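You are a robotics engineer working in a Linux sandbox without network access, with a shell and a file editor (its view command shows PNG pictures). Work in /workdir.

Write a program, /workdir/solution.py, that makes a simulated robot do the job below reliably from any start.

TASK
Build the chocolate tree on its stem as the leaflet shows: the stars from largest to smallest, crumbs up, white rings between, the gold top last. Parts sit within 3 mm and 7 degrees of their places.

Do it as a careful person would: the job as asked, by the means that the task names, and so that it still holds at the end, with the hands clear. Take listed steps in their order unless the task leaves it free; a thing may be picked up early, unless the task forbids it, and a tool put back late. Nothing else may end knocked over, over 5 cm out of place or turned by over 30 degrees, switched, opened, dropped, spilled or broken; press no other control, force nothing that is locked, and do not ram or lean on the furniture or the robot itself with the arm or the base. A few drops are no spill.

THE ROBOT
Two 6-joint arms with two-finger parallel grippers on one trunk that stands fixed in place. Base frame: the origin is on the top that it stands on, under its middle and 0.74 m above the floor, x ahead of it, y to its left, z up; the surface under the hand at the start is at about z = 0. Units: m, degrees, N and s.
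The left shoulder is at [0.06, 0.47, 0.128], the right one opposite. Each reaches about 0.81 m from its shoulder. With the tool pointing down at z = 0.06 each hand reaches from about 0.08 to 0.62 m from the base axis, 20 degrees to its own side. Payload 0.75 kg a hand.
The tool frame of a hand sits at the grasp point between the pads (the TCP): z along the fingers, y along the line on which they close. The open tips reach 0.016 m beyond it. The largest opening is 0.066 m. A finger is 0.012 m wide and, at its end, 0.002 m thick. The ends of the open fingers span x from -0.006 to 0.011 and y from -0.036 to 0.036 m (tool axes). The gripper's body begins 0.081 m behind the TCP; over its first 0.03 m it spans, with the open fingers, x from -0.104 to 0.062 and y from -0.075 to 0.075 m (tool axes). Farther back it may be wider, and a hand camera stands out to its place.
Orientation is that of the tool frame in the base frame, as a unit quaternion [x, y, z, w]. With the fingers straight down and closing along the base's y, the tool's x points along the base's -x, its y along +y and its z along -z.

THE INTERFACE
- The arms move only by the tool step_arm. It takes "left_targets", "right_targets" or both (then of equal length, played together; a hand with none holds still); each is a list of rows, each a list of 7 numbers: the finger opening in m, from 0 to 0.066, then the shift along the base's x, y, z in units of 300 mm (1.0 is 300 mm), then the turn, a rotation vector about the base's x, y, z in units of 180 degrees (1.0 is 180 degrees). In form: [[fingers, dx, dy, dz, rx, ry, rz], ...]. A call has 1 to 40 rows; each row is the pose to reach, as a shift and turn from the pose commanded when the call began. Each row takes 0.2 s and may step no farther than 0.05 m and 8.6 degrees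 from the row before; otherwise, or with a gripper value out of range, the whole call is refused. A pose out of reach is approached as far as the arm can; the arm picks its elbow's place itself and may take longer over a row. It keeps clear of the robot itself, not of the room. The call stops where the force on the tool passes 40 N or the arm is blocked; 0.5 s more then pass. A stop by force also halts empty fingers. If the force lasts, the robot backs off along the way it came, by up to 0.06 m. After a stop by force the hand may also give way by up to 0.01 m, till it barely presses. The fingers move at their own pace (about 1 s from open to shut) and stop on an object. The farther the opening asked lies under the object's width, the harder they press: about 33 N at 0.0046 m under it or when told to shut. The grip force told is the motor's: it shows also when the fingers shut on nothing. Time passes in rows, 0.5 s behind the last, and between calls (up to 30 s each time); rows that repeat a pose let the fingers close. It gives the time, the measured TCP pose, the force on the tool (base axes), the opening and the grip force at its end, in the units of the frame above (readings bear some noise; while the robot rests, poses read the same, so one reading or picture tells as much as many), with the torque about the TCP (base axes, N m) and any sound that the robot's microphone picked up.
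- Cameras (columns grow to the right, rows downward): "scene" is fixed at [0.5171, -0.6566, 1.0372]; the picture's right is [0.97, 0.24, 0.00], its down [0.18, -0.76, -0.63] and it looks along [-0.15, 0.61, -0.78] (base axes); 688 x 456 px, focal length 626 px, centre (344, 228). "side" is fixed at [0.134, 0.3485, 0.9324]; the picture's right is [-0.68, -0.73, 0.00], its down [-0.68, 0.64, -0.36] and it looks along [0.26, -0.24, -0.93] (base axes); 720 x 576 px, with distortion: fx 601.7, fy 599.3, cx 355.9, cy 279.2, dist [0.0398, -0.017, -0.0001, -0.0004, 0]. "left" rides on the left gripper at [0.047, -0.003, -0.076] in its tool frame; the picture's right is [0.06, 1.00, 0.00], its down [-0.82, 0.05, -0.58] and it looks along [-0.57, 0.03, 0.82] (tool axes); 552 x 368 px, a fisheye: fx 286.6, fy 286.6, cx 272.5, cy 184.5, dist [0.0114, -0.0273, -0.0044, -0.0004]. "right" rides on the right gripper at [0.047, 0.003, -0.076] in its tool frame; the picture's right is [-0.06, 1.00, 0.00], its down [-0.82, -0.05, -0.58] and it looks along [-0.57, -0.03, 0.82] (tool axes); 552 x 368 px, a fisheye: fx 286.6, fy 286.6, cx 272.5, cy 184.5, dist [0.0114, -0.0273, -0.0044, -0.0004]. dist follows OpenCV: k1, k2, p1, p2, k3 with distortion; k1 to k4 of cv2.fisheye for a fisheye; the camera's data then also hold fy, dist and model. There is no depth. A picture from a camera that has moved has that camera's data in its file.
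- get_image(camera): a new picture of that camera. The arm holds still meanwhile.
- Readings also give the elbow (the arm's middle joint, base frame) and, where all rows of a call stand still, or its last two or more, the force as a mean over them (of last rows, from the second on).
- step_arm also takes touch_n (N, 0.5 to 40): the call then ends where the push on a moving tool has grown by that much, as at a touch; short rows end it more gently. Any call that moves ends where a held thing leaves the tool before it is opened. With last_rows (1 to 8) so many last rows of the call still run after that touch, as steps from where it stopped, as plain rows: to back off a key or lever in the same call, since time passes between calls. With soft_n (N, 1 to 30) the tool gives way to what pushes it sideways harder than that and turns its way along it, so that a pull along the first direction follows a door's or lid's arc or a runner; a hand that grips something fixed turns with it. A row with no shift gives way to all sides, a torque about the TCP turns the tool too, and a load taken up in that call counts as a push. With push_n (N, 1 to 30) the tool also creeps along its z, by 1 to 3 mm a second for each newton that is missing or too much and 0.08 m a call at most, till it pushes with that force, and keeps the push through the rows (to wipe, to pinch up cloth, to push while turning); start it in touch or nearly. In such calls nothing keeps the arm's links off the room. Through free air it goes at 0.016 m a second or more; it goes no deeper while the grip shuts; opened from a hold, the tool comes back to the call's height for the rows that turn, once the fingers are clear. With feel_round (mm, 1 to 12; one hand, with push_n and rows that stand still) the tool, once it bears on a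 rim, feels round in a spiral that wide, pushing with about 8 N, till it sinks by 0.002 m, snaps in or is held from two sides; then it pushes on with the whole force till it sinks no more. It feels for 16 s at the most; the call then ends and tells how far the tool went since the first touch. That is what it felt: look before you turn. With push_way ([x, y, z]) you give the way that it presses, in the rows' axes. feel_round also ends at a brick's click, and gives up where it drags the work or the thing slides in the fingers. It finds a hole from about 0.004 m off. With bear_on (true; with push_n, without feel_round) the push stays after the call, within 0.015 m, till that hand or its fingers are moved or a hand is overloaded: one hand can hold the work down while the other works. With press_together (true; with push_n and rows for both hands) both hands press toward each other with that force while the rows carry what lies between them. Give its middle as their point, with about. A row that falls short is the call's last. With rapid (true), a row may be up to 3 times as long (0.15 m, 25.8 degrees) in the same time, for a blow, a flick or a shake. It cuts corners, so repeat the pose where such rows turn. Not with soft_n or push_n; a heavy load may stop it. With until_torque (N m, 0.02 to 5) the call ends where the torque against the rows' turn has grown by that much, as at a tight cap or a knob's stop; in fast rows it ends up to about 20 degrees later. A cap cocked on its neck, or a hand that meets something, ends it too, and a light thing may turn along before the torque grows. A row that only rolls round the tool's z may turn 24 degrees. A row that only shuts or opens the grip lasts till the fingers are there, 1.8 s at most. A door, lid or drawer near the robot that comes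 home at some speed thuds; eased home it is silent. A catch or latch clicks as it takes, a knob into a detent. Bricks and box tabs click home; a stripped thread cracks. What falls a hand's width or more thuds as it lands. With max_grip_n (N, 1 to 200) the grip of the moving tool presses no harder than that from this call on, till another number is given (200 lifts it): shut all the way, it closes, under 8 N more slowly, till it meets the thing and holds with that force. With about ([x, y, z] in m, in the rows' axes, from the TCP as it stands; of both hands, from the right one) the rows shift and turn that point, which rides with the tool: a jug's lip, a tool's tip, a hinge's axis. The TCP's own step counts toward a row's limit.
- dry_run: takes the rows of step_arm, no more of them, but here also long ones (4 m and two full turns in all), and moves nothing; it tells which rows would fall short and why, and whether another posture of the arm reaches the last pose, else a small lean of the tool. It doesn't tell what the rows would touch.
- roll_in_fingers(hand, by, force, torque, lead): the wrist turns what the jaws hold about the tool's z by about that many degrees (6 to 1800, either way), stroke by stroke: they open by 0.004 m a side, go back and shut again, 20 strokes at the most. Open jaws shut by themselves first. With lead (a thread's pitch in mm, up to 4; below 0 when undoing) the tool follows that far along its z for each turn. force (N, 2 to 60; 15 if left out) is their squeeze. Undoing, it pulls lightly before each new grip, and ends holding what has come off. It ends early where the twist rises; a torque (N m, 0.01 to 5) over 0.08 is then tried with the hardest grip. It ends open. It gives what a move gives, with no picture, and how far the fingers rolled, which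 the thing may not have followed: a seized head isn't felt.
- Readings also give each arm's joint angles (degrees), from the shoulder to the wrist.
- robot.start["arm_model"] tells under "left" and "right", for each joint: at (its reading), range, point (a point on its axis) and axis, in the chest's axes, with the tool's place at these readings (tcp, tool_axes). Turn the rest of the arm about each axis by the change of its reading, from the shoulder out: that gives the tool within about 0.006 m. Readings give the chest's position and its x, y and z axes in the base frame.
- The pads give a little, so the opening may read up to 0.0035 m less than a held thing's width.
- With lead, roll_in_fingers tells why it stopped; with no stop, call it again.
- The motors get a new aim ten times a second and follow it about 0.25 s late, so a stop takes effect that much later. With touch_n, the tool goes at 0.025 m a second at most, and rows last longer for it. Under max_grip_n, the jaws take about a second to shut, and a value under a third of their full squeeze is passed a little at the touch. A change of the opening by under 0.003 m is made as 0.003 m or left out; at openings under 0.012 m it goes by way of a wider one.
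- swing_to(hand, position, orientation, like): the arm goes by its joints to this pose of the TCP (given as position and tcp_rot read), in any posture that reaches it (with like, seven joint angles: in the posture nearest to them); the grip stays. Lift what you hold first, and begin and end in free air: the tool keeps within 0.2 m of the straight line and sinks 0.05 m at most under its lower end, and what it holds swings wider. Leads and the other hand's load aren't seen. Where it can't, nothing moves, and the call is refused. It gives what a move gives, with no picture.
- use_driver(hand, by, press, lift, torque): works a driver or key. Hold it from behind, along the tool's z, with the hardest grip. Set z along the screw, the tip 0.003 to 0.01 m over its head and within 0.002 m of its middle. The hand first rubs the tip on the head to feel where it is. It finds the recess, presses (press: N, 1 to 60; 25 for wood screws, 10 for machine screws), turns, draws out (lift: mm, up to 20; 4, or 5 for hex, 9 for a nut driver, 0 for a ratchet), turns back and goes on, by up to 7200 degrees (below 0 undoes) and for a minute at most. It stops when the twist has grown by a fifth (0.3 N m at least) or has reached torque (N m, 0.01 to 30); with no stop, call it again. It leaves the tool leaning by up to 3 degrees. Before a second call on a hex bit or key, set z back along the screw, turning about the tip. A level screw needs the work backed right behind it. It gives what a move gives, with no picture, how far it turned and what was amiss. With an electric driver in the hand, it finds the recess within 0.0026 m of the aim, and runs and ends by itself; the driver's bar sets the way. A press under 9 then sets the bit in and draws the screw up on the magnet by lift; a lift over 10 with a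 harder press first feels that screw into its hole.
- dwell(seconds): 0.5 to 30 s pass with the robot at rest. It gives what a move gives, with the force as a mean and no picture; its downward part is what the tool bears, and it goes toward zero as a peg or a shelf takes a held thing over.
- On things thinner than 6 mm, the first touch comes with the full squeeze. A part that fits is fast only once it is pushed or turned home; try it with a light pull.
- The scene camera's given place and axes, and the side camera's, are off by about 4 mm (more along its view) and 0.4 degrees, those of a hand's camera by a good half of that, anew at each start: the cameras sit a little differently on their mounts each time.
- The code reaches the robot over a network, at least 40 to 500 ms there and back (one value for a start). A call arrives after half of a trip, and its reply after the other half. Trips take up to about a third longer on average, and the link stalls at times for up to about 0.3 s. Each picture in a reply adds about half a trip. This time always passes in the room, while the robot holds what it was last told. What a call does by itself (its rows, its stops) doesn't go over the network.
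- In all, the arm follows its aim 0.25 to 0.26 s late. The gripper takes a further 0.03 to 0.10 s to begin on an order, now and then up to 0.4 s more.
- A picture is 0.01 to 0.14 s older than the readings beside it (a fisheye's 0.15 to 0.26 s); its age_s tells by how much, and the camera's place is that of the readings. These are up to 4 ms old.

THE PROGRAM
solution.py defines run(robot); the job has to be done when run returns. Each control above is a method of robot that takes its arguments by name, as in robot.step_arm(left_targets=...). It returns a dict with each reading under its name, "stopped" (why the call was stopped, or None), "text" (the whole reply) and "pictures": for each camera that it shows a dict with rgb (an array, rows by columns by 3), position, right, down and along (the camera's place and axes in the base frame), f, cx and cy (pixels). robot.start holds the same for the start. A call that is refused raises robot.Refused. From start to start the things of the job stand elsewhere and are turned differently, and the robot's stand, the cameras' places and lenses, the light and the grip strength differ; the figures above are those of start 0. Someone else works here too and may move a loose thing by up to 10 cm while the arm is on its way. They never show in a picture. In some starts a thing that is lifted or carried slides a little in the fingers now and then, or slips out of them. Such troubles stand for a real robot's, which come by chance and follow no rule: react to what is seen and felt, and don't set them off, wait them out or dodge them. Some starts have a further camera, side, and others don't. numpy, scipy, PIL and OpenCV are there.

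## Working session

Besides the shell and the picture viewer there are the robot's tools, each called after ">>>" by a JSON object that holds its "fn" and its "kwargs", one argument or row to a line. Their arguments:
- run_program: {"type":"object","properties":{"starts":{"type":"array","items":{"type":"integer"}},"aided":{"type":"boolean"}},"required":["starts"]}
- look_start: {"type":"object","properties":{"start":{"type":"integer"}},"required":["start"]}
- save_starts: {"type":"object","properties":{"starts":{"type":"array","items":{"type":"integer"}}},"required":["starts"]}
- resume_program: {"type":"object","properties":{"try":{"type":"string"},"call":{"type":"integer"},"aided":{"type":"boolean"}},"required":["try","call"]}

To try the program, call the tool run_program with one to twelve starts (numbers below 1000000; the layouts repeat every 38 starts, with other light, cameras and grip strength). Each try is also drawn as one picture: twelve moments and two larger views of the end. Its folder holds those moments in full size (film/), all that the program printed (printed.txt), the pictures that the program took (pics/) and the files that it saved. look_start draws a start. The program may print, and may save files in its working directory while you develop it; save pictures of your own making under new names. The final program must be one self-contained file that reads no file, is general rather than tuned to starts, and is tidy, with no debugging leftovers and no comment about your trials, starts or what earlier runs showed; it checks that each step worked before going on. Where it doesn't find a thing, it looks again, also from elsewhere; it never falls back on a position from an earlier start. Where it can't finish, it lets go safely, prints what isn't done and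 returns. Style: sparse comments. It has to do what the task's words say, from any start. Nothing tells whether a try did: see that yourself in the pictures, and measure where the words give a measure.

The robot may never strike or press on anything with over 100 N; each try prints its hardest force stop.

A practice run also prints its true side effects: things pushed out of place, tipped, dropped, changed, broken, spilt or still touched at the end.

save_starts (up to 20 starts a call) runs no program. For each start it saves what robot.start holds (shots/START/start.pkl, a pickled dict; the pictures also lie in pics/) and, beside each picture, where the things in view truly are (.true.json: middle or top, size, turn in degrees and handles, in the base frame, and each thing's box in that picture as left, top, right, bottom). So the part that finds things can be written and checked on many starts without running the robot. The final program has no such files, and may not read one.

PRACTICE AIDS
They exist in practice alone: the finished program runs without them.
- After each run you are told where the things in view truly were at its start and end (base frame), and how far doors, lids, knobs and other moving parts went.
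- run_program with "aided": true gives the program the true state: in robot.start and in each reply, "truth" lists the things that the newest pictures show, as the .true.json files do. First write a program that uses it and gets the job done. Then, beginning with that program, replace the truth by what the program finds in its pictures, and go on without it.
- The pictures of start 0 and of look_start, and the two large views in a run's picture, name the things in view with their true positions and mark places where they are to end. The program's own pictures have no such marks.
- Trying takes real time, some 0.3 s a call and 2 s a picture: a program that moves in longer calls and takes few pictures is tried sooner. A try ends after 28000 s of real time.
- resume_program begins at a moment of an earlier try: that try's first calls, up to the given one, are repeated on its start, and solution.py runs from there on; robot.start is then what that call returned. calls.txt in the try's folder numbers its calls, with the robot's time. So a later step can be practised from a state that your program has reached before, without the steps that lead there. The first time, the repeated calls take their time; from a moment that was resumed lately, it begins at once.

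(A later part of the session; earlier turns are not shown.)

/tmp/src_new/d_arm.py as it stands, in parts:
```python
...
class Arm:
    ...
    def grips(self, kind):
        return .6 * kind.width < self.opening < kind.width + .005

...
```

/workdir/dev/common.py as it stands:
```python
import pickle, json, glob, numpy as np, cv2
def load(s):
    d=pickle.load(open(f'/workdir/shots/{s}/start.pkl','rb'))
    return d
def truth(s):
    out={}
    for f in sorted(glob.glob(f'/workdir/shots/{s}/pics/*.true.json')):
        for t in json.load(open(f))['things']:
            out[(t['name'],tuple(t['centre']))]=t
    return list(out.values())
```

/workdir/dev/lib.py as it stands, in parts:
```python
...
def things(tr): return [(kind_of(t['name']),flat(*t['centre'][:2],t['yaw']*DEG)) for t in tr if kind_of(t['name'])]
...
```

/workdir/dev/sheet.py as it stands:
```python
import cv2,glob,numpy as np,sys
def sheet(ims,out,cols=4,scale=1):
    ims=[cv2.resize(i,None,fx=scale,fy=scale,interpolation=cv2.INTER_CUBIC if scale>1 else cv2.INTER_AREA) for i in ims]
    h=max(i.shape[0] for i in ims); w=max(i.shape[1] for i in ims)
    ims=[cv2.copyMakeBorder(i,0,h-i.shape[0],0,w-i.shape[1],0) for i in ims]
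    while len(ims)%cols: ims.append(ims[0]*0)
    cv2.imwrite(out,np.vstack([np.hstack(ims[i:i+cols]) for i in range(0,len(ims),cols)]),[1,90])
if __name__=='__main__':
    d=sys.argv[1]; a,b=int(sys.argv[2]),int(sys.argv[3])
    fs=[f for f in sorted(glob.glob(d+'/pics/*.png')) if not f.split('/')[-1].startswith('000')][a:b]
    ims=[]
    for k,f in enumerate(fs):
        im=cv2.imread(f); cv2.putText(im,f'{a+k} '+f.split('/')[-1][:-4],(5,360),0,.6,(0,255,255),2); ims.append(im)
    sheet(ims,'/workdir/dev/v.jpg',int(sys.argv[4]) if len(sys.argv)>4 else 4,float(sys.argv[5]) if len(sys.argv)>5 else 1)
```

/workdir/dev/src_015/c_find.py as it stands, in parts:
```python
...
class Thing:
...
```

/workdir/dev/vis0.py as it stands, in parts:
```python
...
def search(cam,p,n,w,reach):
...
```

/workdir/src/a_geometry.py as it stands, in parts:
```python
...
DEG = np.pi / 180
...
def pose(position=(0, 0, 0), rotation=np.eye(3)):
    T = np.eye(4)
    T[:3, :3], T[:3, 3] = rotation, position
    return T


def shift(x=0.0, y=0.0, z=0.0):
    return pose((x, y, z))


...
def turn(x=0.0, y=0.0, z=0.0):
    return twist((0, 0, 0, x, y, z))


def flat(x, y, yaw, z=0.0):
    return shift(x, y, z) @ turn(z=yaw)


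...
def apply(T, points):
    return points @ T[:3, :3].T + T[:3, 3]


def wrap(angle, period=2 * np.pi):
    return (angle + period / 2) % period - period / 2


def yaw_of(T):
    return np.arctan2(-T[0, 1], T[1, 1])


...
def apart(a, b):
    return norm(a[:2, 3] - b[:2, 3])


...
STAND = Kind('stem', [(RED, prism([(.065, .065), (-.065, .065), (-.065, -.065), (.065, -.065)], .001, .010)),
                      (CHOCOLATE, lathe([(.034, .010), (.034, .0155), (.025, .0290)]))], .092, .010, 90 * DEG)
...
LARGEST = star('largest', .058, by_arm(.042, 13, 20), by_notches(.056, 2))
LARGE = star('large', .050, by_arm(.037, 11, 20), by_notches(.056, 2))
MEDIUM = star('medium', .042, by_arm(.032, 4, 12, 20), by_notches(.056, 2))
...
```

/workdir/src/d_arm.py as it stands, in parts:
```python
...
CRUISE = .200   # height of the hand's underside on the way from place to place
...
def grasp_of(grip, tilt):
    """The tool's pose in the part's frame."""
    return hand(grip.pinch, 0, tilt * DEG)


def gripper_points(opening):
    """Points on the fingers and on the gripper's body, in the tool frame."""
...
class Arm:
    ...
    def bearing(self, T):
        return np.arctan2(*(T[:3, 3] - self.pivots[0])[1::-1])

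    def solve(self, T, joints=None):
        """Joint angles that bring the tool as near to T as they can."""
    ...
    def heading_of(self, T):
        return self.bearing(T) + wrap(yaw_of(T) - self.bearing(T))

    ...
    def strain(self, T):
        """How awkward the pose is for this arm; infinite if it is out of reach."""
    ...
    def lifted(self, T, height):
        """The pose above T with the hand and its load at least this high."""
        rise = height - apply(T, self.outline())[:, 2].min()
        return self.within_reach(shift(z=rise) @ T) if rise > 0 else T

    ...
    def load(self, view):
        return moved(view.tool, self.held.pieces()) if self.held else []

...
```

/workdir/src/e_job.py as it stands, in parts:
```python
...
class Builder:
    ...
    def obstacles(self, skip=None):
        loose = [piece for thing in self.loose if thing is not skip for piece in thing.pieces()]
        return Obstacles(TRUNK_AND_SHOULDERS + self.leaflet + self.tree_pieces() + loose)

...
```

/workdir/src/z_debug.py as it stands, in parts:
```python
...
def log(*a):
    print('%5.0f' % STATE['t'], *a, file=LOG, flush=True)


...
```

```bash
cd /workdir && sed -n 262,358p runs/015_start36/log.txt | cut -c1-200; cat runs/015_start36/printed.txt | tail -30
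```

```text
  605  STACK True [('medium star', np.float64(0.5)), ('white ring', np.float64(-0.0))]
  605  INSPECT True 6 [ 0.   0.  86.4  0.   0.  -0. ] tree [288.1  40.8   0.3  -0.    0.2  72.7]
  605 PLAN call 309 small star right 0.052 tilt 8 cost 2.8 [ 114.8 -239. ] False 
  619    settle [ 0.7  1.  -0.4  0.2 -0.2 -0.2]
  619    #85 take_hold c1 n249 s0.71 [-0.5  0.1  0.3  0.3 -0.   0. ]
  621    settle [-0.3 -0.1 -0.3 -0.2  0.2  0.3]
  621    #86 take_hold c1 n247 s0.72 [ 0.2 -0.2  0.2  0.1  0.  -0. ]
  622    grip 0.066 0.0657 0.0 [-0.2 -0.3 -0.3 -0.1 -0.1 -0. ]
  625    sink True 2 [-0.   0.2  0.4] F [-1.  -0.3  5.9]
  627    grip 0.0 0.0512 7.5 [ 0.2 -0.1 -0.5  0.1  0.1 -0.1]
  629 TRUTH small chocolate star [ 114. -244.   38.] 96.0 1
  629    #87 see_held c1 n227 s0.99 [-0.1  0.9  0.4  0.2 -0.2  0.9]
  629  held off nominal [ 0.7 -0.  -0.1 -0.4 -0.5  0.1]
  634 TRUTH small chocolate star [251.  15. 198.] 44.0 4
  637    #88 see_tree c2 n178 s0.89 [-1.2 -1.5 -0.3 -0.   0.7  0.3]
  637    #88 see_held c1 n160 s0.76 [-0.3 -0.3  0.2  0.6 -0.5 -0.4]
  637   part in tree [-43.2  22.4 176.7  -1.1  -1.  -30.9] F [-2.3 -6.5  0.1]
  640 TRUTH small chocolate star [286.  43. 166.] 44.0 1
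  647    settle [-0.2 -0.7  1.4  0.   0.1 -0.1]
  647    #89 see_tree c2 n196 s0.91 [-0.9 -0.3 -0.2 -0.2 -0.5 -0.2]
  647    #89 see_held c1 n163 s0.56 [-0.8 -0.9 -1.3 -0.1  0.   0.5]
  647   part in tree [  0.3  -2.4 151.3  -1.9  -4.3 -29.9] F [-1.4 -4.7  0.9]
  654 TRUTH small chocolate star [238. -67. 356.] 42.0 27
  661 TRUTH small chocolate star [ 211. -131.  481.] 38.0 41
  668 TRUTH small chocolate star [270.   9. 209.] 44.0 6
  671 TRUTH small chocolate star [282.  40. 153.] 44.0 1
  678 TRUTH small chocolate star [240. -68. 362.] 42.0 27
  684 TRUTH small chocolate star [ 214. -135.  485.] 37.0 42
  691 TRUTH small chocolate star [275.   6. 216.] 44.0 8
  695 TRUTH small chocolate star [287.  37. 159.] 43.0 1
  701 TRUTH small chocolate star [240. -71. 365.] 41.0 29
  708 TRUTH small chocolate star [ 212. -135.  482.] 36.0 44
  714 TRUTH small chocolate star [273.   9. 210.] 44.0 7
  718 TRUTH small chocolate star [285.  38. 152.] 43.0 2
  718    settle [-2.4 -2.7 -1.5 -0.2 -0.   0. ]
  718    #90 see_tree c2 n210 s0.93 [ 1.2  1.4  1.2 -0.1  0.   0.2]
  718    #90 see_held c1 n151 s0.64 [-1.1 -0.8 -0.9  0.1 -0.2 -0.2]
  718   part in tree [ -4.6   1.7 147.1  -1.5  -2.6 -30.1] F [ -4.9 -10.6  -1.4]
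  742    settle [ -5.8 -14.2 -11.5  -0.3  -0.1  -0.2]
  742    #91 see_tree c2 n236 s0.92 [-0.2 -0.3 -0.5 -0.1 -0.   0. ]
  742    #91 see_held c1 n149 s0.38 [ 1.   1.6  0.6  0.4 -0.2 -1.1]
  742   part in tree [-13.7   0.3 144.8  -4.9  -9.1 -30.4] F [ 7.2 13.1  4.5]
  761    settle [-14.7 -34.5 -34.9   0.7  -0.8   0.3]
  761    #92 see_tree c2 n229 s0.93 [-0.2 -1.1  0.   0.2 -0.2 -0. ]
  761    #92 see_held c1 n139 s0.97 [ 0.1 -0.   0.1  0.3 -0.   0.2]
  761   part in tree [-35.    3.3 118.9  -0.3  -1.  -29.4] F [10.3 21.   2.4]
  768 TRUTH small chocolate star [274.   8. 150.] 44.0 3
  779 STOPPED call 359 stopped in row 9 (right hand): the held thing left the tool; the commanded pose is now the measured one
  779 TRUTH small chocolate star [  46. -155.    6.] -58.0 0
  779 TROUBLE call 359 the right arm stopped: stopped in row 9 (right hand): the held thing left the tool; the commanded pose is now the measured one
  781    grip 0.066 0.0655 0.1 [ 0.  0.  0. -0. -0.  0.]
  783    grip 0.066 0.0659 0.1 [-0.5 -1.3  8.6  0.5 -0.3  0.1]
  786    grip 0.066 0.0659 0.1 [-0.  -0.1  0.2  0.   0.  -0. ]
  837 map [('gold top', [375.0, -227.0, 0.0, 128.0]), ('smallest star', [261.0, 278.0, -1.0, 16.0]), ('white ring', [353.0, -102.0, 0.0, -0.0]), ('small star', [45.0, -154.0, -0.0, 2.0])]
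  837 PLAN call 389 small star right 0.052 tilt -8 cost 3.0 [  45.4 -154. ] False 
  853    settle [ 0.5 -0.6 -0.7  0.1 -0.5  0.2]
  853    #101 take_hold c1 n259 s0.90 [-0.2  0.2  0.5  0.2 -0.2 -0.1]
  855    grip 0.066 0.0659 0.0 [-0.3 -0.3 -0.3  0.   0.2 -0. ]
  859    sink True 3 [-0.7 -1.4  0. ] F [-0.5  0.8  3.7]
  861    grip 0.0 0.0514 7.9 [-0.2  0.  -0.3 -0.  -0.  -0.3]
  862 TRUTH small chocolate star [  46. -160.   36.] -58.0 2
  862    #102 see_held c1 n248 s0.91 [ 0.3  0.3  0.3  0.5 -0.3  0.6]
  862  held off nominal [ 2.  -0.1  0.3 -0.  -0.7 -0. ]
  869 TRUTH small chocolate star [218.  14. 207.] -173.0 2
  872 TRUTH small chocolate star [258.  51. 199.] 164.0 2
  879 TRUTH small chocolate star [272.  69. 160.] 163.0 0
  880    #103 see_tree c2 n146 s0.92 [-2.1 -1.1  5.6  0.4  0.4  0.1]
  880    #103 see_held c1 n202 s0.97 [ 0. -0. -0.  0. -0. -0.]
  880   part in tree [  22.3   23.2  157.    -1.1    0.5 -150.2] F [ -5.1 -13.3  -3.3]
  882 TRUTH small chocolate star [286.  43. 163.] 163.0 1
  892    settle [-0.1 -1.2 -2.4 -0.4 -0.3 -0.4]
  892    #104 see_tree c2 n228 s0.88 [-0.4 -0.1 -5.6 -0.2 -0.1 -0.2]
  892    #104 see_held c1 n157 s0.61 [-0.1  0.6 -0.6  0.6  0.2 -0.3]
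  892   part in tree [  -1.    -0.8  156.6    2.1   -4.  -150.3] F [1.  1.8 4.2]
  901    settle [-0.  -0.4  1.6  0.2  0.  -0. ]
  901    #105 see_tree c2 n224 s0.91 [-0.3 -0.1  0.1 -0.   0.1  0.1]
  901    #105 see_held c1 n151 s0.95 [-0.   0.1  0.   0.   0.  -0. ]
  901   part in tree [  -0.2   -0.   155.5   -0.    -0.3 -150.1] F [ -9.7 -19.3  -6.7]
  902    sink True 1 [ 0.2  1.1 -1.5] F [ 8.2 16.  10.8]
  902    #106 see_tree c2 n244 s0.88 [ 0.1  0.3 -0.8  0.  -0.  -0.2]
  902    #106 see_held c1 n147 s0.97 [ 0.  -0.2  0.1 -0.2 -0.2 -0.1]
  902   part in tree [   0.7    0.1  140.3   -0.2    0.6 -149.9] F [ 8.2 16.  10.8]
  904    sink True 1 [-0.2 -0.7 -3.6] F [10.4 21.5  3.3]
  904    #107 see_tree c2 n277 s0.79 [ 0.2 -0.2  0.5  0.2 -0.1  0.1]
  904    #107 see_held c1 n124 s0.98 [ 0.   0.   0.   0.  -0.1  0. ]
  904   part in tree [  -0.2   -0.   116.3   -0.1    1.7 -149.9] F [10.4 21.5  3.3]
  915    sink True 9 [ 0.   0.1 -0.2] F [ 7.  14.2  8. ]
  915    #108 see_tree c2 n336 s0.65 [ 0.   0.1  0.3  0.4 -0.2  0. ]
  915    #108 see_held c1 n56 s0.98 [-0.1  0.   0.1  0.1 -0.1 -0.2]
  915   part in tree [   0.9    0.    99.4   -0.4    1.6 -150. ] F [ 7.  14.2  8. ]
  917    grip 0.066 0.0659 0.0 [-0.2  1.8 -1.6  0.4 -0.2  0.1]
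  919 TRUTH small chocolate star [287.  41. 104.] 164.0 0
  932    #109 see_stack c2 n310 s0.87 [ 2.3  1.9  0.5 -0.5 -0.1  0. ]
  932    #109 measure c1 n50 s0.86 [-0.1  0.1  1.  -0.   0.   0.2]
  932    #109 measure c3 n0 s0.00 [ 0.  0.  0. -0. -0.  0.]
  932  STACK True [('white ring', np.float64(-0.0)), ('small star', np.float64(30.2))]
  932  INSPECT True 7 [ 0.   0.  98.4  0.   0.  30.2] tree [288.   41.6   0.7   0.3   0.   72.9]
stack 10 t 1202.3 troubles ['the right arm stopped: stopped in row 9 (right hand): the held thing l']
```

```bash
cd /workdir && cat dev/lib.py | head -60; cat dev/ed.py; cat dev/t5.py; cat dev/build.sh; cat mode.py 2>/dev/null || cat dev/mode.py
```

```text
import glob, pickle, json
exec(''.join(open(f).read() for f in sorted(glob.glob('/workdir/src/[a-y]_*.py'))))
from common import load, truth
from sheet import sheet
np.set_printoptions(suppress=True,linewidth=200,precision=2)
def toolT(r,h): return pose(r[h+'_position'],Rotation.from_quat(r[h+'_tcp_rot']).as_matrix())
def camT(p): return pose(p['position'],Rotation.from_matrix(np.column_stack([p['right'],p['down'],p['along']])).as_matrix())
def kind_of(name):
    if 'stem' in name: return STAND
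    if 'ring' in name: return RING
    if 'gold' in name: return TOP
    for k in STARS:
        if name.split()[0]==k.name.split()[0]: return k
def things(tr): return [(kind_of(t['name']),flat(*t['centre'][:2],t['yaw']*DEG)) for t in tr if kind_of(t['name'])]
def overlay(view,items,scale=2,crop=None,text=''):
    im=np.clip(view.rgb[:,:,::-1]*200,0,255).astype(np.uint8)
    im=cv2.resize(im,None,fx=scale,fy=scale,interpolation=cv2.INTER_CUBIC)
    for pieces,others in items:
        for q in view.expected_edges(pieces,list(others))[1]:
            cv2.circle(im,tuple(np.round(((q+.5)*scale-.5)*16).astype(int)),12,(0,255,0),-1,cv2.LINE_AA,4)
    if crop is not None:
        c,r=crop; c=np.round(c*scale).astype(int); r=int(r*scale); im=cv2.copyMakeBorder(im,r,r,r,r,0)[max(0,c[1]):c[1]+2*r,max(0,c[0]):c[0]+2*r].copy()
    cv2.putText(im,text,(4,im.shape[0]-6),0,.55,(0,255,255),1,cv2.LINE_AA)
    return im
KK=np.array([1e3]*3+[1/DEG]*3)
def finger_mount(view):
    """temporary"""
    return view.mount
from PIL import Image
def runlog(run):
    views,fits=pickle.load(open(f'/workdir/runs/{run}/log.pkl','rb'))
    files=sorted((f for f in glob.glob(f'/workdir/runs/{run}/pics/*.png') if not f.split('/')[-1].startswith('000_')),key=lambda f:int(f.split('/')[-1].split('_')[0]))
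    for v in views: v['file']=files[v['n']-1] if v['n']<=len(files) else None
    return {v['n']:v for v in views},fits
def getview(v):
    pic=dict(v['pic']); pic['rgb']=np.array(Image.open(v['file']).convert('RGB'))
    view=View(pic,v['tool'],v['mount'],v['opening']); view.joints=v['joints']; return view
def edit(path, pairs):
    s=open(path).read()
    for a,b in pairs:
        assert s.count(a)==1,(path,s.count(a),a)
        s=s.replace(a,b)
    open(path,'w').write(s)
def between(path,a,b,new):
    s=open(path).read(); i=s.index(a); j=s.index(b,i) if b else len(s)
    open(path,'w').write(s[:i]+new+s[j:])
def sub(path,a,b):
    s=open(path).read(); assert a in s,(path,a); open(path,'w').write(s.replace(a,b))
A,B,C,D,E,Z=['/workdir/src/'+n+'.py' for n in ('a_geometry','b_vision','c_find','d_arm','e_job','z_debug')]
from lib import *
import time,sys
class R:
    def __init__(s,d): s.start=d
for s in range(int(sys.argv[1]),38,2):
    b=Builder(R(load(s))); TH=things(truth(s)); t0=time.time()
    T=[T for k,T in TH if k is STAND][0]; b.tree.pose=flat(*T[:2,3],90*DEG+wrap(yaw_of(T)-90*DEG,90*DEG))
    b.loose=[Thing(k,T) for k,T in TH if k is not STAND]; out=[]
    lf=[t for t in truth(s) if 'leaflet' in t['name']][0]; b.leaflet=moved(flat(*lf['centre'][:2],(lf['yaw']+90)*DEG)@shift(x=-.096),LEAFLET_BULK)
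    while len(b.tree.stack)<10 and len(out)<20:
        kind=ORDER[len(b.tree.stack)][0]
        try: p=b.plan(kind)
        except Trouble as e: out.append('XX'); b.tree.stack.append(Thing(kind,b.tree.seat())); continue
        out.append('%s%d:%.1f%s'%(p.arm.name[0],round(np.degrees(np.arctan2(p.grasp[0,2],-p.grasp[2,2]))),p.cost,'' if p.release is None else '>'))
        if p.release is None: b.loose.remove(p.thing); b.tree.stack.append(Thing(kind,b.tree.seat()))
        else: p.thing.pose=p.release
    print(s,' '.join(out),'%.0fs'%(time.time()-t0),flush=True)
#!/bin/bash
cd /workdir/src
if [ "$1" = final ]; then cat [a-y]_*.py > ../solution.py; else cat [a-z]_*.py > ../solution.py; fi
python3 -m py_compile ../solution.py && wc -l ../solution.py
import sys
from common import load
m={load(int(a.split(':',1)[0]))['left_position'][0]:a.split(':',1)[1] for a in sys.argv[1:]}
open('/workdir/solution.py','a').write('\nMODES = %r\n'%m)
```

```bash
cd /workdir && grep -nE "PLAN|TROUBLE|STOPPED|TRUTH|STRAIGHTEN|STACK|sink|SOUND|map" runs/015_start29/log.txt | cut -c1-220 | sed -n 55,150p
```

```text
204:  624 STOPPED call 289 stopped in row 14 (left hand): the held thing left the tool; the commanded pose is now the measured one
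205:  624 SOUND heard: thud
206:  624 TRUTH medium chocolate star [175. 412.  36.] -112.0 109
207:  624 TROUBLE call 289 the left arm stopped: stopped in row 14 (left hand): the held thing left the tool; the commanded pose is now the measured one
209:  678 map [('gold top', [240.0, -132.0, 0.0, 91.0]), ('small star', [99.0, -163.0, 1.0, 27.0]), ('smallest star', [426.0, 454.0, -1.0, 8.0]), ('white ring', [431.0, 232.0, -1.0, 0.0]), ('white ring', [362.0, -68.0, 0
211:  696 TROUBLE call 320 the medium star slipped out of the fingers
215:  754 map [('gold top', [239.0, -128.0, 1.0, 93.0]), ('small star', [98.0, -160.0, 0.0, 26.0]), ('white ring', [361.0, -66.0, -0.0, -0.0]), ('smallest star', [425.0, 454.0, -1.0, 8.0]), ('white ring', [430.0, 235.0, 
216:  845 map [('gold top', [239.0, -128.0, 1.0, 93.0]), ('small star', [98.0, -160.0, 0.0, 26.0]), ('white ring', [361.0, -66.0, -0.0, -0.0]), ('white ring', [430.0, 235.0, 0.0, -0.0]), ('smallest star', [425.0, 454.0, 
223:  875  STACK False [('white ring', np.float64(0.0)), ('medium star', np.float64(-0.0))]
225:  875 TROUBLE call 387 the medium star is nowhere to be seen
228:  930 map [('gold top', [240.0, -131.0, 0.0, 91.0]), ('small star', [98.0, -160.0, -0.0, 26.0]), ('white ring', [362.0, -68.0, 0.0, 0.0]), ('white ring', [430.0, 235.0, -0.0, 0.0]), ('smallest star', [425.0, 455.0, -
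229: 1021 map [('gold top', [240.0, -131.0, 0.0, 91.0]), ('small star', [98.0, -160.0, -0.0, 26.0]), ('white ring', [360.0, -65.0, -0.0, 0.0]), ('white ring', [430.0, 232.0, -2.0, -0.0]), ('smallest star', [423.0, 454.0,
236: 1050  STACK False [('white ring', np.float64(0.0)), ('medium star', np.float64(-0.0))]
238: 1050 TROUBLE call 453 the medium star is nowhere to be seen
241: 1105 map [('gold top', [240.0, -131.0, 0.0, 90.0]), ('small star', [98.0, -161.0, 0.0, 26.0]), ('white ring', [430.0, 234.0, -0.0, 0.0]), ('white ring', [361.0, -69.0, 1.0, 0.0]), ('smallest star', [425.0, 454.0, -1
242: 1182 TRUTH medium chocolate star [177. 411.  36.] -112.0 113
243: 1196 map [('gold top', [240.0, -131.0, 0.0, 90.0]), ('small star', [98.0, -161.0, 0.0, 26.0]), ('white ring', [430.0, 234.0, -0.0, 0.0]), ('white ring', [361.0, -69.0, 1.0, 0.0]), ('smallest star', [425.0, 454.0, -1
250: 1224  STACK False [('white ring', np.float64(0.0)), ('medium star', np.float64(-0.0))]
252: 1224 TROUBLE call 519 the medium star is nowhere to be seen
255: 1280 map [('gold top', [239.0, -128.0, 1.0, 93.0]), ('small star', [100.0, -164.0, 1.0, 26.0]), ('white ring', [361.0, -66.0, 0.0, 0.0]), ('smallest star', [425.0, 455.0, -1.0, 8.0]), ('white ring', [430.0, 235.0, 0
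256: 1369 map [('gold top', [239.0, -128.0, 1.0, 93.0]), ('small star', [100.0, -164.0, 1.0, 26.0]), ('white ring', [360.0, -66.0, -0.0, -0.0]), ('white ring', [430.0, 232.0, -2.0, -0.0]), ('smallest star', [425.0, 455.0
263: 1397  STACK False [('white ring', np.float64(0.0)), ('medium star', np.float64(-0.0))]
265: 1397 TROUBLE call 585 the medium star is nowhere to be seen
268: 1452 map [('gold top', [239.0, -132.0, 0.0, 90.0]), ('small star', [97.0, -160.0, -0.0, 26.0]), ('white ring', [361.0, -65.0, 0.0, 0.0]), ('white ring', [430.0, 234.0, 0.0, 0.0]), ('smallest star', [425.0, 455.0, -1
269: 1542 map [('gold top', [239.0, -132.0, 0.0, 90.0]), ('small star', [97.0, -160.0, -0.0, 26.0]), ('white ring', [361.0, -65.0, 0.0, 0.0]), ('white ring', [430.0, 234.0, 0.0, 0.0]), ('smallest star', [425.0, 455.0, -1
276: 1571  STACK False [('white ring', np.float64(0.0)), ('medium star', np.float64(-0.0))]
278: 1571 TROUBLE call 651 the medium star is nowhere to be seen
281: 1627 TRUTH medium chocolate star [178. 410.  35.] -112.0 117
282: 1627 map [('gold top', [239.0, -128.0, 1.0, 92.0]), ('small star', [100.0, -163.0, 0.0, 27.0]), ('white ring', [361.0, -66.0, 0.0, 0.0]), ('smallest star', [425.0, 454.0, -1.0, 8.0]), ('white ring', [430.0, 234.0, 0
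283: 1716 map [('gold top', [239.0, -128.0, 1.0, 92.0]), ('small star', [100.0, -163.0, 0.0, 27.0]), ('white ring', [363.0, -65.0, 0.0, -0.0]), ('white ring', [430.0, 234.0, 0.0, 0.0]), ('smallest star', [425.0, 454.0, -
284: 1716 TROUBLE call 712 the medium star is out of reach
287: 1791 map [('gold top', [240.0, -132.0, 0.0, 91.0]), ('small star', [99.0, -163.0, 1.0, 26.0]), ('white ring', [361.0, -66.0, 0.0, 0.0]), ('smallest star', [425.0, 454.0, -1.0, 9.0]), ('white ring', [430.0, 234.0, 0.
288: 1881 map [('gold top', [240.0, -132.0, 0.0, 91.0]), ('small star', [99.0, -163.0, 1.0, 26.0]), ('white ring', [360.0, -66.0, -0.0, 0.0]), ('white ring', [430.0, 234.0, 0.0, -0.0]), ('smallest star', [425.0, 454.0, -
289: 1900 TRUTH medium chocolate star [180. 410.  34.] -112.0 120
296: 1910  STACK False [('white ring', np.float64(0.0)), ('medium star', np.float64(-0.0))]
298: 1910 TROUBLE call 780 the medium star is nowhere to be seen
301: 1966 map [('gold top', [239.0, -128.0, 1.0, 93.0]), ('small star', [98.0, -161.0, 0.0, 26.0]), ('white ring', [360.0, -65.0, 0.0, 0.0]), ('white ring', [430.0, 234.0, -0.0, 0.0]), ('smallest star', [425.0, 454.0, -1
302: 2056 map [('gold top', [239.0, -128.0, 1.0, 93.0]), ('small star', [98.0, -161.0, 0.0, 26.0]), ('white ring', [360.0, -65.0, 0.0, 0.0]), ('white ring', [430.0, 233.0, -2.0, -0.0]), ('smallest star', [425.0, 454.0, -
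309: 2085  STACK False [('white ring', np.float64(0.0)), ('medium star', np.float64(-0.0))]
311: 2085 TROUBLE call 846 the medium star is nowhere to be seen
314: 2137 TRUTH medium chocolate star [181. 409.  33.] -113.0 124
315: 2140 map [('gold top', [239.0, -128.0, 1.0, 92.0]), ('small star', [97.0, -161.0, 0.0, 26.0]), ('white ring', [361.0, -66.0, -1.0, -0.0]), ('white ring', [430.0, 234.0, -0.0, 0.0]), ('smallest star', [425.0, 454.0, 
316: 2231 map [('gold top', [239.0, -128.0, 1.0, 92.0]), ('small star', [97.0, -161.0, 0.0, 26.0]), ('white ring', [361.0, -66.0, -1.0, -0.0]), ('white ring', [430.0, 234.0, -0.0, 0.0]), ('smallest star', [425.0, 454.0, 
323: 2260  STACK False [('white ring', np.float64(0.0)), ('medium star', np.float64(-0.0))]
325: 2260 TROUBLE call 912 the medium star is nowhere to be seen
328: 2316 map [('gold top', [240.0, -132.0, 0.0, 91.0]), ('small star', [98.0, -160.0, 0.0, 26.0]), ('white ring', [361.0, -65.0, 0.0, 0.0]), ('white ring', [430.0, 235.0, 0.0, 0.0]), ('smallest star', [425.0, 455.0, -1.
329: 2382 TRUTH medium chocolate star [183. 409.  32.] -113.0 128
330: 2406 map [('gold top', [240.0, -132.0, 0.0, 91.0]), ('small star', [98.0, -160.0, 0.0, 26.0]), ('white ring', [361.0, -65.0, 0.0, 0.0]), ('white ring', [430.0, 232.0, -2.0, -0.0]), ('smallest star', [425.0, 455.0, -
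337: 2437  STACK False [('white ring', np.float64(0.0)), ('medium star', np.float64(-0.0))]
339: 2437 TROUBLE call 978 the medium star is nowhere to be seen
342: 2492 map [('gold top', [239.0, -128.0, 1.0, 95.0]), ('white ring', [360.0, -65.0, 0.0, 0.0]), ('small star', [98.0, -160.0, 0.0, 26.0]), ('white ring', [430.0, 233.0, -0.0, 0.0]), ('smallest star', [425.0, 454.0, -1
343: 2512 TRUTH medium chocolate star [184. 408.  31.] -113.0 132
344: 2547 TRUTH medium chocolate star [195. 403.   6.] -113.0 180
345: 2582 map [('gold top', [239.0, -128.0, 1.0, 95.0]), ('small star', [98.0, -160.0, 0.0, 26.0]), ('white ring', [360.0, -65.0, 0.0, 0.0]), ('white ring', [430.0, 233.0, -2.0, -0.0]), ('smallest star', [425.0, 454.0, -
346: 2582 TROUBLE call 1039 the medium star is out of reach
349: 2656 map [('gold top', [240.0, -132.0, 0.0, 89.0]), ('small star', [100.0, -164.0, 0.0, 27.0]), ('white ring', [361.0, -65.0, -0.0, -0.0]), ('white ring', [430.0, 235.0, 1.0, -0.0]), ('smallest star', [426.0, 454.0,
350: 2656 PLAN call 1068 medium star left 0.056 tilt -8 cost 4.6 [193.9 406.5] False 
351: 2681 REPLAN True [193.3 404.9   0.1   0.1  -0.3   7.4]
```

```bash
cd /workdir/dev && sed -i "s/out.append('%s%d:%.1f%s'%(p.arm.name\[0\],/out.append('%s%s%d:%.1f%s'%('N' if kind in STARS[:3] and p.grip.width>.03 else '',p.arm.name[0],/" t5.py && (python3 t5.py 0 > /tmp/a0 & python3 t5.py 1 > /tmp/a1; wait; cat /tmp/a0 /tmp/a1 | sort -n)
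```

```text
0 l13:0.3 l-6:0.0 l11:0.0 l-6:0.1 l4:0.1 r-6:2.3> l-6:0.0 r-8:2.6> l-8:0.0 r16:3.7> l-6:0.0 l-8:0.1 r-8:2.2> l-8:0.2 48s
1 l13:0.2 l-6:0.0 l11:0.1 l-6:0.9 l4:1.7 l8:2.0 l16:3.5 l16:3.7 l-8:0.3 r8:3.5> l-8:0.3 12s
2 r13:0.2 l-6:0.0 r11:0.1 l-6:0.1 l4:1.0 r-6:0.2 r-8:0.0 r-6:0.8 l-8:0.1 r-8:0.7 6s
3 r13:0.3 r-6:0.2 r11:0.3 l0:0.5 l4:0.6 l-6:1.1 r-8:0.1 r0:1.5 l0:0.6 r-8:0.2 7s
4 r13:0.1 r-6:0.0 r11:0.1 r-6:0.0 l4:0.6 r-6:0.7 r-8:0.1 l16:3.0 l16:3.2 r-8:0.2 14s
5 l13:0.5 l-6:0.4 l11:0.0 r16:3.3 Nl-8:2.9 r16:3.3 r16:3.5 l16:3.3 l0:0.7 r-8:2.9> l0:0.7 16s
6 l13:0.4 l-6:0.0 l11:0.0 l-6:0.0 Nl-8:2.0 l0:0.5 r-8:2.6> l-8:0.3 l8:2.8 l-8:0.0 r8:3.7> l-8:0.1 9s
7 r13:0.1 r-6:0.1 r11:0.1 r-6:0.5 l12:0.9 l16:3.2 r-8:0.2 l16:3.2 l16:3.6 r-8:0.8 16s
8 l13:0.3 l-6:0.1 l11:0.1 l-6:0.1 l4:0.3 r8:2.9 r8:2.8 r16:3.2 l0:1.8 r16:3.2 10s
9 l13:0.3 r-6:0.4 r11:0.1 r0:0.6 l4:0.2 l0:0.7 r-8:0.5 l0:2.9 l0:0.7 r0:0.9 8s
10 l13:0.5 l-6:0.0 l11:0.2 l-6:0.1 l4:0.8 l0:1.6 r-8:2.2> l-8:0.0 r-6:2.7> l-6:0.0 l-8:0.4 l0:0.8 14s
11 r13:0.2 r-6:0.0 r11:0.2 r-6:0.0 l4:2.2 l-6:0.1 r-8:0.1 l-6:0.1 l0:0.7 r-8:0.2 4s
12 l13:0.2 r-6:0.0 r11:0.2 r-6:0.6 Nl-8:2.0 l-6:0.7 r-8:0.0 l0:2.0 l-8:0.7 r-8:0.3 6s
13 l13:0.2 r-6:0.0 r11:0.1 l-6:0.0 l4:0.2 r-6:0.1 r-8:0.1 l-6:0.2 l-8:0.0 r-8:0.3 6s
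14 l13:0.3 l-6:0.1 r11:0.0 r-6:0.5 l4:1.0 r-6:0.5 r0:0.7 l-6:1.1 l-8:0.4 r0:1.1 7s
15 l13:0.4 l-6:0.0 l11:0.0 l0:1.6 l4:0.2 r16:3.4 r16:3.8 l16:3.7 l-8:0.1 r16:3.6 9s
16 l13:0.5 l-6:0.0 r11:0.1 l-6:0.1 l4:0.4 r8:2.4 r8:2.4 r8:2.5 l-8:0.1 r-8:2.7> l-8:0.2 10s
17 l13:0.3 r0:1.4 r11:0.1 l8:2.2 l4:0.2 l8:2.0 r0:1.3 r8:2.4 l8:2.3 r8:3.3 12s
18 l13:0.4 l-6:0.0 l11:0.5 l-6:0.6 l4:0.8 l8:2.6 r-8:2.1> l-8:0.0 r-6:2.0> l-6:0.0 l-8:0.6 r-8:2.2> l-8:0.1 20s
19 l13:0.3 l-6:0.0 r11:0.3 r-6:0.0 l4:0.0 l-6:0.2 r-8:0.1 r-6:0.5 l-8:0.1 r0:1.1 7s
20 l13:0.4 l-6:0.1 l11:0.2 l-6:0.4 Nl-8:2.1 l8:2.0 l8:2.0 l16:3.9 l-8:0.1 r-8:2.2> l-8:0.1 12s
21 l13:0.4 l-6:0.1 l11:0.0 l-6:2.6 Nl-8:2.1 r-6:2.0> l-6:0.0 r-8:2.3> l-8:0.0 r-6:2.0> l-6:0.0 l-8:0.1 r-8:2.4> l-8:0.1 34s
22 l13:0.4 l-6:0.0 r11:0.1 l-6:0.0 Nl-8:2.1 r0:1.3 r0:1.2 r8:2.3 l-8:0.1 r8:2.5 6s
23 l13:0.5 l-6:0.0 l11:0.2 l-6:0.0 l4:1.4 r8:2.5 r8:2.5 r8:3.0 l-8:0.1 r-8:2.8> l-8:0.1 10s
24 l13:0.3 l-6:0.0 l11:0.1 l-6:0.0 Nl-8:2.0 l0:0.6 r-8:2.1> l-8:0.0 l16:3.0 l-8:0.1 r8:3.2> l-8:0.0 13s
25 l13:0.2 r-6:0.0 r11:0.1 l-6:0.0 l4:1.6 l-6:0.0 r-8:0.0 r-6:0.0 l-8:0.0 r-8:0.2 3s
26 r13:0.2 r-6:0.0 r11:0.0 r-6:0.3 l12:0.8 r16:3.0 r-8:0.0 l16:3.4 l16:3.7 r-8:0.3 13s
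27 l13:0.4 l-6:0.0 l11:0.7 l-6:0.7 l4:0.2 l16:3.5 r-8:2.7> l-8:0.3 r-6:2.0> l-6:0.0 l-8:0.0 l-8:3.6 21s
28 l13:0.5 l-6:0.0 l11:0.2 l-6:1.2 Nl-8:2.1 l0:1.9 r-8:2.1> l-8:0.0 l16:3.9 l-8:0.1 r-8:2.8> l-8:0.1 12s
29 l13:1.2 l-6:0.0 l11:0.0 l-6:0.1 Nl-8:2.1 l-6:0.1 l16:3.7 l16:3.0 l-8:0.3 r-8:2.2> l-8:0.1 8s
30 l13:0.4 l-6:0.0 r11:0.4 l-6:0.2 l4:1.4 l-6:1.4 r-8:1.6 r-6:1.7 l-8:0.3 r8:3.2 7s
31 r13:0.2 l-6:0.1 r11:0.1 l0:0.6 Nl-8:2.1 r8:2.9 r8:2.8 r8:2.8 l-8:0.1 r16:3.5 10s
32 l13:0.3 l-6:0.0 r11:0.0 l-6:0.0 l4:2.0 r0:0.6 r0:0.6 r0:0.6 l-8:0.1 r0:2.2 6s
33 l13:0.5 l-6:0.0 l11:0.0 l-6:0.1 Nl-8:2.1 l-6:0.2 r16:3.6 r16:3.7 l-8:0.1 r16:3.5 8s
34 l13:0.4 l-6:0.0 r11:0.2 l-6:0.0 l4:2.0 r-6:1.4 r0:1.4 r0:1.7 l-8:0.1 r8:2.1 6s
35 l13:0.2 l-6:0.2 r11:0.3 r-6:0.2 l4:1.8 r-6:0.5 r-8:0.8 r0:1.1 l-8:0.3 r-8:0.6 8s
36 l13:0.1 l-6:0.0 l11:0.0 l-6:0.0 l4:1.0 r8:2.4 r8:2.5 r8:2.3 l-8:0.0 r-8:3.1> l-8:0.3 9s
37 l13:0.2 l-6:0.0 l11:0.0 l-6:0.0 l4:0.1 r8:2.0 r-8:1.8 r8:2.0 l-8:0.1 r8:2.4 8s
```

```bash
cd /workdir/dev && cat > t15.py <<'E'
import sys,re,pickle,glob,numpy as np
rows=[]
for d in sorted(sum((glob.glob(f'/workdir/runs/{p}_start*') for p in sys.argv[1:]),[])):
    try: views,_=pickle.load(open(d+'/log.pkl','rb'))
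    except Exception: continue
    V={v['n']:v for v in views}; cur=None
    for line in open(d+'/log.txt'):
        if 'PLAN call' in line:
            m=re.search(r'call \d+ (.*) (left|right) (\S+) tilt (\S+) cost (\S+)',line); cur=dict(run=d[-11:],kind=m[1],arm=m[2],tilt=m[4],cost=m[5],el=[],set=0,F=0,worst=0,lean=0,steps=0); rows.append(cur)
        elif cur is None: continue
        elif 'see_tree' in line:
            n=int(re.search(r'#(\d+)',line)[1]); cur['el'].append(np.degrees(V[n]['joints'][2]))
        elif 'settle' in line and cur['el']:
            cur['set']+=1; x=np.array(re.search(r'\[(.*)\]',line)[1].split(),float); cur['worst']=max(cur['worst'],np.abs(x[:3]).max())
        elif 'part in tree' in line:
            a,b=re.findall(r'\[(.*?)\]',line); cur['F']=max(cur['F'],np.hypot(*np.array(b.split(),float)[:2]))
        elif 'sink' in line and cur['el']: cur['steps']=max(cur['steps'],int(line.split()[3]))
rows=[r for r in rows if r['el']]
for lo,hi in ((0,15),(15,20),(20,25),(25,30),(30,35),(35,40),(40,50),(50,70),(70,180)):
    R=[r for r in rows if lo<=min(r['el'])<hi]
    if R: print(lo,hi,len(R),'settles %.1f max %d'%(np.mean([r['set'] for r in R]),max(r['set'] for r in R)),'worst %.1f max %.1f'%(np.mean([r['worst'] for r in R]),max(r['worst'] for r in R)),'F %.1f max %.1f'%(np.mean([r['F'] for r in R]),max(r['F'] for r in R)),'steps %.1f'%np.mean([r['steps'] for r in R]))
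for r in rows:
    if min(r['el'])<27: print(r['run'],r['kind'],r['arm'],r['tilt'],r['cost'],np.round(r['el']),r['set'],r['worst'],round(r['F']),r['steps'])
E
python3 t15.py 013 014 015
```

```text
15 20 1 settles 4.0 max 4 worst 34.9 max 34.9 F 23.4 max 23.4 steps 0.0
20 25 1 settles 2.0 max 2 worst 2.4 max 2.4 F 23.9 max 23.9 steps 9.0
25 30 2 settles 2.0 max 2 worst 1.1 max 1.2 F 16.2 max 22.6 steps 3.0
30 35 6 settles 1.7 max 3 worst 1.5 max 3.1 F 20.8 max 23.3 steps 4.2
35 40 8 settles 1.5 max 3 worst 1.8 max 4.4 F 16.1 max 21.6 steps 6.5
40 50 47 settles 1.6 max 5 worst 1.3 max 3.3 F 11.0 max 22.6 steps 2.9
50 70 75 settles 1.5 max 4 worst 1.1 max 3.6 F 6.1 max 17.1 steps 2.9
70 180 117 settles 1.4 max 4 worst 1.0 max 3.1 F 3.0 max 9.5 steps 3.0
015_start36 small star right 8 2.8 [58. 37. 16. 19. 22.] 4 34.9 23 0
015_start36 small star right -8 3.0 [21. 44. 33. 36. 41. 46.] 2 2.4 24 9
```

```bash
cd /workdir/dev && cat > t16.py <<'E'
from lib import *
import time,sys
class R:
    def __init__(s,d): s.start=d
for s in map(int,sys.argv[1:]):
    b=Builder(R(load(s))); TH=things(truth(s))
    T=[T for k,T in TH if k is STAND][0]; b.tree.pose=flat(*T[:2,3],90*DEG+wrap(yaw_of(T)-90*DEG,90*DEG))
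    b.loose=[Thing(k,T) for k,T in TH if k is not STAND and k not in (LARGEST,LARGE)]
    th=[t for t in b.loose if t.kind is MEDIUM][0]; arm=b.arms[0]; ob=b.obstacles(th)
    print(s,np.round(th.pose[:2,3]*1e3),'r',round(apart(th.pose,shift(*arm.pivots[0]))*1e3))
    for tilt in (-8,4,12):
        g=MEDIUM.grips[0]; out=[]
        for a in range(6):
            T=th.pose@turn(z=a*60*DEG)@grasp_of(g,tilt); roll=(arm.heading_of(T)-arm.bearing(T))/DEG
            lift=(arm.lifted(T,CRUISE)-T)[:3,3]; pts=gripper_points(g.opening)
            room=min(ob.room(apply(T,pts)+t*lift) for t in (0,.1,.25,.5))
            out.append((roll,'%4.0f room %3.0f st %.1f/%.1f el %3.0f pi %3.0f'%(roll,room*1e3,arm.strain(T),arm.strain(shift(z=.07)@T),*(arm.solve(T)[[2,4]]/DEG))))
        print('  ',tilt,' | '.join(o for r,o in sorted(out) if abs(r)<160))
print(arm.limits/DEG)
E
python3 t16.py 5 6 12 20 21 22 24 28 29 31 33
```

```text
5 [167. 354.] r 158
   -8 -115 room  -2 st 1.2/1.3 el 157 pi  43 |  -54 room  -5 st 0.2/0.2 el 156 pi  51 |   16 room  -6 st 0.0/0.0 el 156 pi  53 |   83 room  -7 st 0.5/0.6 el 156 pi  48 |  139 room   2 st 2.0/2.1 el 157 pi  40
   4 -116 room  10 st 1.9/1.8 el 153 pi  47 |  -56 room -22 st 0.5/0.5 el 161 pi  46 |   16 room -25 st 0.0/0.0 el 163 pi  46 |   84 room  -7 st 1.1/1.0 el 157 pi  46 |  140 room  11 st 2.6/2.6 el 151 pi  48
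   12 -117 room  18 st 2.3/2.2 el 150 pi  51 |  -56 room -34 st 0.9/0.7 el 163 pi  46 |   17 room -39 st 0.1/0.1 el 168 pi  43 |   85 room  -8 st 1.5/1.4 el 157 pi  48 |  141 room  20 st 2.9/2.8 el 146 pi  54
6 [213. 405.] r 166
   -8 -119 room   9 st 1.3/1.4 el 155 pi  42 |  -59 room   1 st 0.2/0.3 el 155 pi  50 |   11 room   3 st 0.0/0.0 el 155 pi  52 |   78 room  -1 st 0.5/0.5 el 155 pi  48 |  135 room  16 st 1.8/1.9 el 155 pi  40
   4 -120 room  22 st 2.0/1.9 el 151 pi  47 |  -60 room -16 st 0.6/0.5 el 159 pi  45 |   11 room -18 st 0.0/0.0 el 162 pi  45 |   79 room  -5 st 1.0/0.9 el 157 pi  45 |  136 room  22 st 2.5/2.4 el 149 pi  47
   12 -120 room  22 st 2.4/2.2 el 148 pi  51 |  -61 room -24 st 1.0/0.8 el 161 pi  45 |   11 room -33 st 0.0/0.0 el 167 pi  41 |   80 room  -4 st 1.4/1.2 el 157 pi  47 |  137 room  30 st 2.8/2.7 el 145 pi  53
12 [ 64. 310.] r 160
   -8 -107 room  -1 st 1.0/1.1 el 156 pi  44 |  -45 room   5 st 0.1/0.2 el 156 pi  51 |   26 room  -2 st 0.0/0.1 el 156 pi  52 |   91 room  -1 st 0.7/0.7 el 156 pi  46 |  147 room  -8 st 2.3/2.4 el 156 pi  39
   4 -108 room   6 st 1.7/1.6 el 154 pi  46 |  -46 room -16 st 0.4/0.3 el 161 pi  46 |   26 room -19 st 0.1/0.1 el 162 pi  46 |   92 room  -1 st 1.3/1.2 el 156 pi  46 |  147 room   7 st 2.8/2.8 el 149 pi  48
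   12 -109 room  11 st 2.1/2.0 el 152 pi  50 |  -47 room -31 st 0.7/0.5 el 164 pi  44 |   27 room -32 st 0.3/0.2 el 167 pi  43 |   93 room  -0 st 1.7/1.6 el 155 pi  49 |  148 room  19 st 3.1/3.0 el 145 pi  54
20 [215. 456.] r 156
   -8 -129 room   5 st 1.6/1.7 el 157 pi  41 |  -71 room -13 st 0.4/0.4 el 157 pi  49 |   -2 room  -6 st 0.0/0.0 el 157 pi  53 |   67 room -13 st 0.3/0.4 el 157 pi  50 |  126 room   1 st 1.5/1.6 el 157 pi  42
   4 -130 room  20 st 2.3/2.2 el 152 pi  47 |  -72 room -20 st 0.8/0.8 el 159 pi  46 |   -2 room -27 st 0.0/0.0 el 164 pi  46 |   68 room -23 st 0.7/0.7 el 160 pi  46 |  127 room  21 st 2.2/2.1 el 152 pi  47
   12 -131 room  23 st 2.6/2.5 el 148 pi  53 |  -73 room -22 st 1.3/1.1 el 160 pi  47 |   -2 room -42 st 0.0/0.0 el 168 pi  43 |   69 room -26 st 1.2/1.0 el 161 pi  47 |  128 room  27 st 2.6/2.4 el 149 pi  52
21 [214. 425.] r 160
   -8 -118 room   2 st 1.3/1.4 el 156 pi  43 |  -58 room  -4 st 0.2/0.3 el 156 pi  50 |   12 room  -2 st 0.0/0.0 el 156 pi  52 |   79 room  -7 st 0.5/0.5 el 156 pi  48 |  137 room   8 st 1.9/2.0 el 156 pi  40
   4 -119 room  15 st 2.0/1.9 el 152 pi  47 |  -59 room -21 st 0.6/0.5 el 160 pi  46 |   13 room -23 st 0.0/0.0 el 163 pi  46 |   81 room  -8 st 1.0/0.9 el 157 pi  46 |  137 room  15 st 2.5/2.5 el 150 pi  47
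   12 -120 room  26 st 2.4/2.2 el 149 pi  51 |  -60 room -31 st 0.9/0.8 el 162 pi  45 |   13 room -38 st 0.1/0.0 el 168 pi  42 |   82 room  -7 st 1.5/1.3 el 158 pi  47 |  138 room  24 st 2.8/2.7 el 146 pi  53
22 [156. 331.] r 169
   -8 -147 room  -2 st 2.3/2.4 el 155 pi  38 |  -91 room   9 st 0.7/0.8 el 155 pi  46 |  -27 room   7 st 0.0/0.1 el 154 pi  52 |   43 room  14 st 0.1/0.2 el 154 pi  51 |  106 room   9 st 1.0/1.1 el 155 pi  44
   4 -148 room  14 st 2.8/2.8 el 148 pi  48 |  -93 room  10 st 1.3/1.2 el 154 pi  46 |  -27 room  -9 st 0.1/0.1 el 161 pi  45 |   44 room  -6 st 0.3/0.3 el 160 pi  45 |  107 room  13 st 1.6/1.6 el 152 pi  46
   12 -148 room  28 st 3.1/3.0 el 143 pi  54 |  -93 room   8 st 1.7/1.6 el 154 pi  48 |  -28 room -22 st 0.3/0.2 el 165 pi  41 |   45 room -23 st 0.6/0.5 el 163 pi  43 |  108 room  20 st 2.1/1.9 el 150 pi  50
24 [234. 456.] r 174
   -8 -123 room  20 st 1.4/1.5 el 154 pi  41 |  -64 room   7 st 0.3/0.3 el 153 pi  49 |    4 room  13 st 0.0/0.0 el 153 pi  52 |   72 room   6 st 0.4/0.4 el 153 pi  48 |  130 room  24 st 1.6/1.8 el 154 pi  40
   4 -124 room  36 st 2.1/2.1 el 149 pi  47 |  -65 room  -6 st 0.7/0.6 el 157 pi  44 |    4 room  -8 st 0.0/0.0 el 161 pi  44 |   73 room  -2 st 0.8/0.8 el 156 pi  45 |  131 room  35 st 2.3/2.3 el 148 pi  47
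   12 -125 room  45 st 2.5/2.3 el 146 pi  52 |  -66 room -11 st 1.1/0.9 el 158 pi  44 |    4 room -22 st 0.0/0.0 el 166 pi  39 |   74 room  -2 st 1.2/1.1 el 157 pi  45 |  132 room  41 st 2.6/2.5 el 145 pi  53
28 [152. 341.] r 159
   -8 -156 room -22 st 2.7/2.8 el 157 pi  38 | -102 room  -0 st 0.9/1.0 el 156 pi  45 |  -38 room   4 st 0.1/0.1 el 156 pi  52 |   33 room  -1 st 0.1/0.1 el 156 pi  52 |   97 room  -0 st 0.8/0.9 el 156 pi  46 |  152 room -17 st 2.5/2.6 el 157 pi  38
   4 -157 room   2 st 3.1/3.1 el 149 pi  48 | -103 room   0 st 1.5/1.5 el 155 pi  46 |  -39 room -13 st 0.3/0.2 el 162 pi  46 |   33 room -14 st 0.2/0.2 el 162 pi  46 |   98 room  -0 st 1.4/1.4 el 156 pi  46 |  152 room   2 st 3.0/3.0 el 149 pi  48
   12 -157 room  18 st 3.3/3.3 el 144 pi  55 | -104 room   5 st 2.0/1.8 el 153 pi  50 |  -40 room -28 st 0.5/0.4 el 165 pi  44 |   34 room -32 st 0.4/0.3 el 166 pi  44 |   99 room   0 st 1.9/1.7 el 154 pi  49 |  153 room  18 st 3.2/3.1 el 145 pi  54
29 [225. 489.] r 166
   -8 -140 room   6 st 2.0/2.1 el 155 pi  39 |  -83 room   1 st 0.5/0.6 el 155 pi  47 |  -17 room   3 st 0.0/0.0 el 155 pi  52 |   53 room   3 st 0.2/0.2 el 155 pi  50 |  114 room   6 st 1.1/1.3 el 155 pi  43
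   4 -141 room  18 st 2.6/2.6 el 149 pi  47 |  -85 room   2 st 1.1/1.0 el 156 pi  45 |  -18 room -17 st 0.1/0.1 el 162 pi  45 |   54 room -14 st 0.5/0.4 el 159 pi  45 |  115 room  18 st 1.8/1.8 el 152 pi  46
   12 -141 room  26 st 2.9/2.8 el 145 pi  54 |  -86 room   1 st 1.5/1.4 el 156 pi  47 |  -18 room -31 st 0.1/0.1 el 166 pi  41 |   54 room -27 st 0.8/0.7 el 162 pi  44 |  115 room  25 st 2.2/2.1 el 149 pi  51
31 [110. 320.] r 158
   -8 -143 room  -4 st 2.1/2.2 el 157 pi  39 |  -87 room  -4 st 0.6/0.7 el 156 pi  47 |  -21 room  -6 st 0.0/0.0 el 156 pi  52 |   50 room  -0 st 0.2/0.2 el 156 pi  51 |  111 room  -2 st 1.1/1.2 el 157 pi  44
   4 -144 room   7 st 2.7/2.7 el 150 pi  48 |  -88 room  -4 st 1.2/1.1 el 157 pi  46 |  -21 room -23 st 0.1/0.1 el 163 pi  46 |   51 room -20 st 0.4/0.4 el 161 pi  46 |  112 room   6 st 1.8/1.7 el 154 pi  47
   12 -144 room  19 st 3.0/2.9 el 146 pi  54 |  -89 room  -5 st 1.6/1.5 el 156 pi  48 |  -22 room -36 st 0.2/0.1 el 167 pi  43 |   52 room -35 st 0.8/0.6 el 164 pi  45 |  113 room  15 st 2.2/2.1 el 151 pi  51
33 [227. 398.] r 182
   -8 -120 room  25 st 1.3/1.4 el 152 pi  41 |  -60 room  16 st 0.3/0.3 el 152 pi  49 |    9 room  19 st 0.0/0.0 el 152 pi  52 |   75 room  14 st 0.4/0.5 el 152 pi  47 |  133 room  32 st 1.8/1.9 el 152 pi  39
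   4 -121 room  39 st 2.0/1.9 el 148 pi  46 |  -61 room   0 st 0.6/0.6 el 156 pi  44 |    9 room  -2 st 0.0/0.0 el 159 pi  43 |   76 room   9 st 0.9/0.8 el 154 pi  44 |  134 room  39 st 2.4/2.4 el 147 pi  47
   12 -121 room  47 st 2.4/2.2 el 145 pi  52 |  -62 room  -7 st 1.0/0.8 el 158 pi  43 |    9 room -17 st 0.0/0.0 el 165 pi  38 |   77 room   9 st 1.3/1.2 el 155 pi  45 |  135 room  46 st 2.7/2.6 el 143 pi  53
[[-175.  175.]
 [-104.   70.]
 [   2.  178.]
 [-175.  175.]
 [-105.  126.]
 [-175.  175.]]
```

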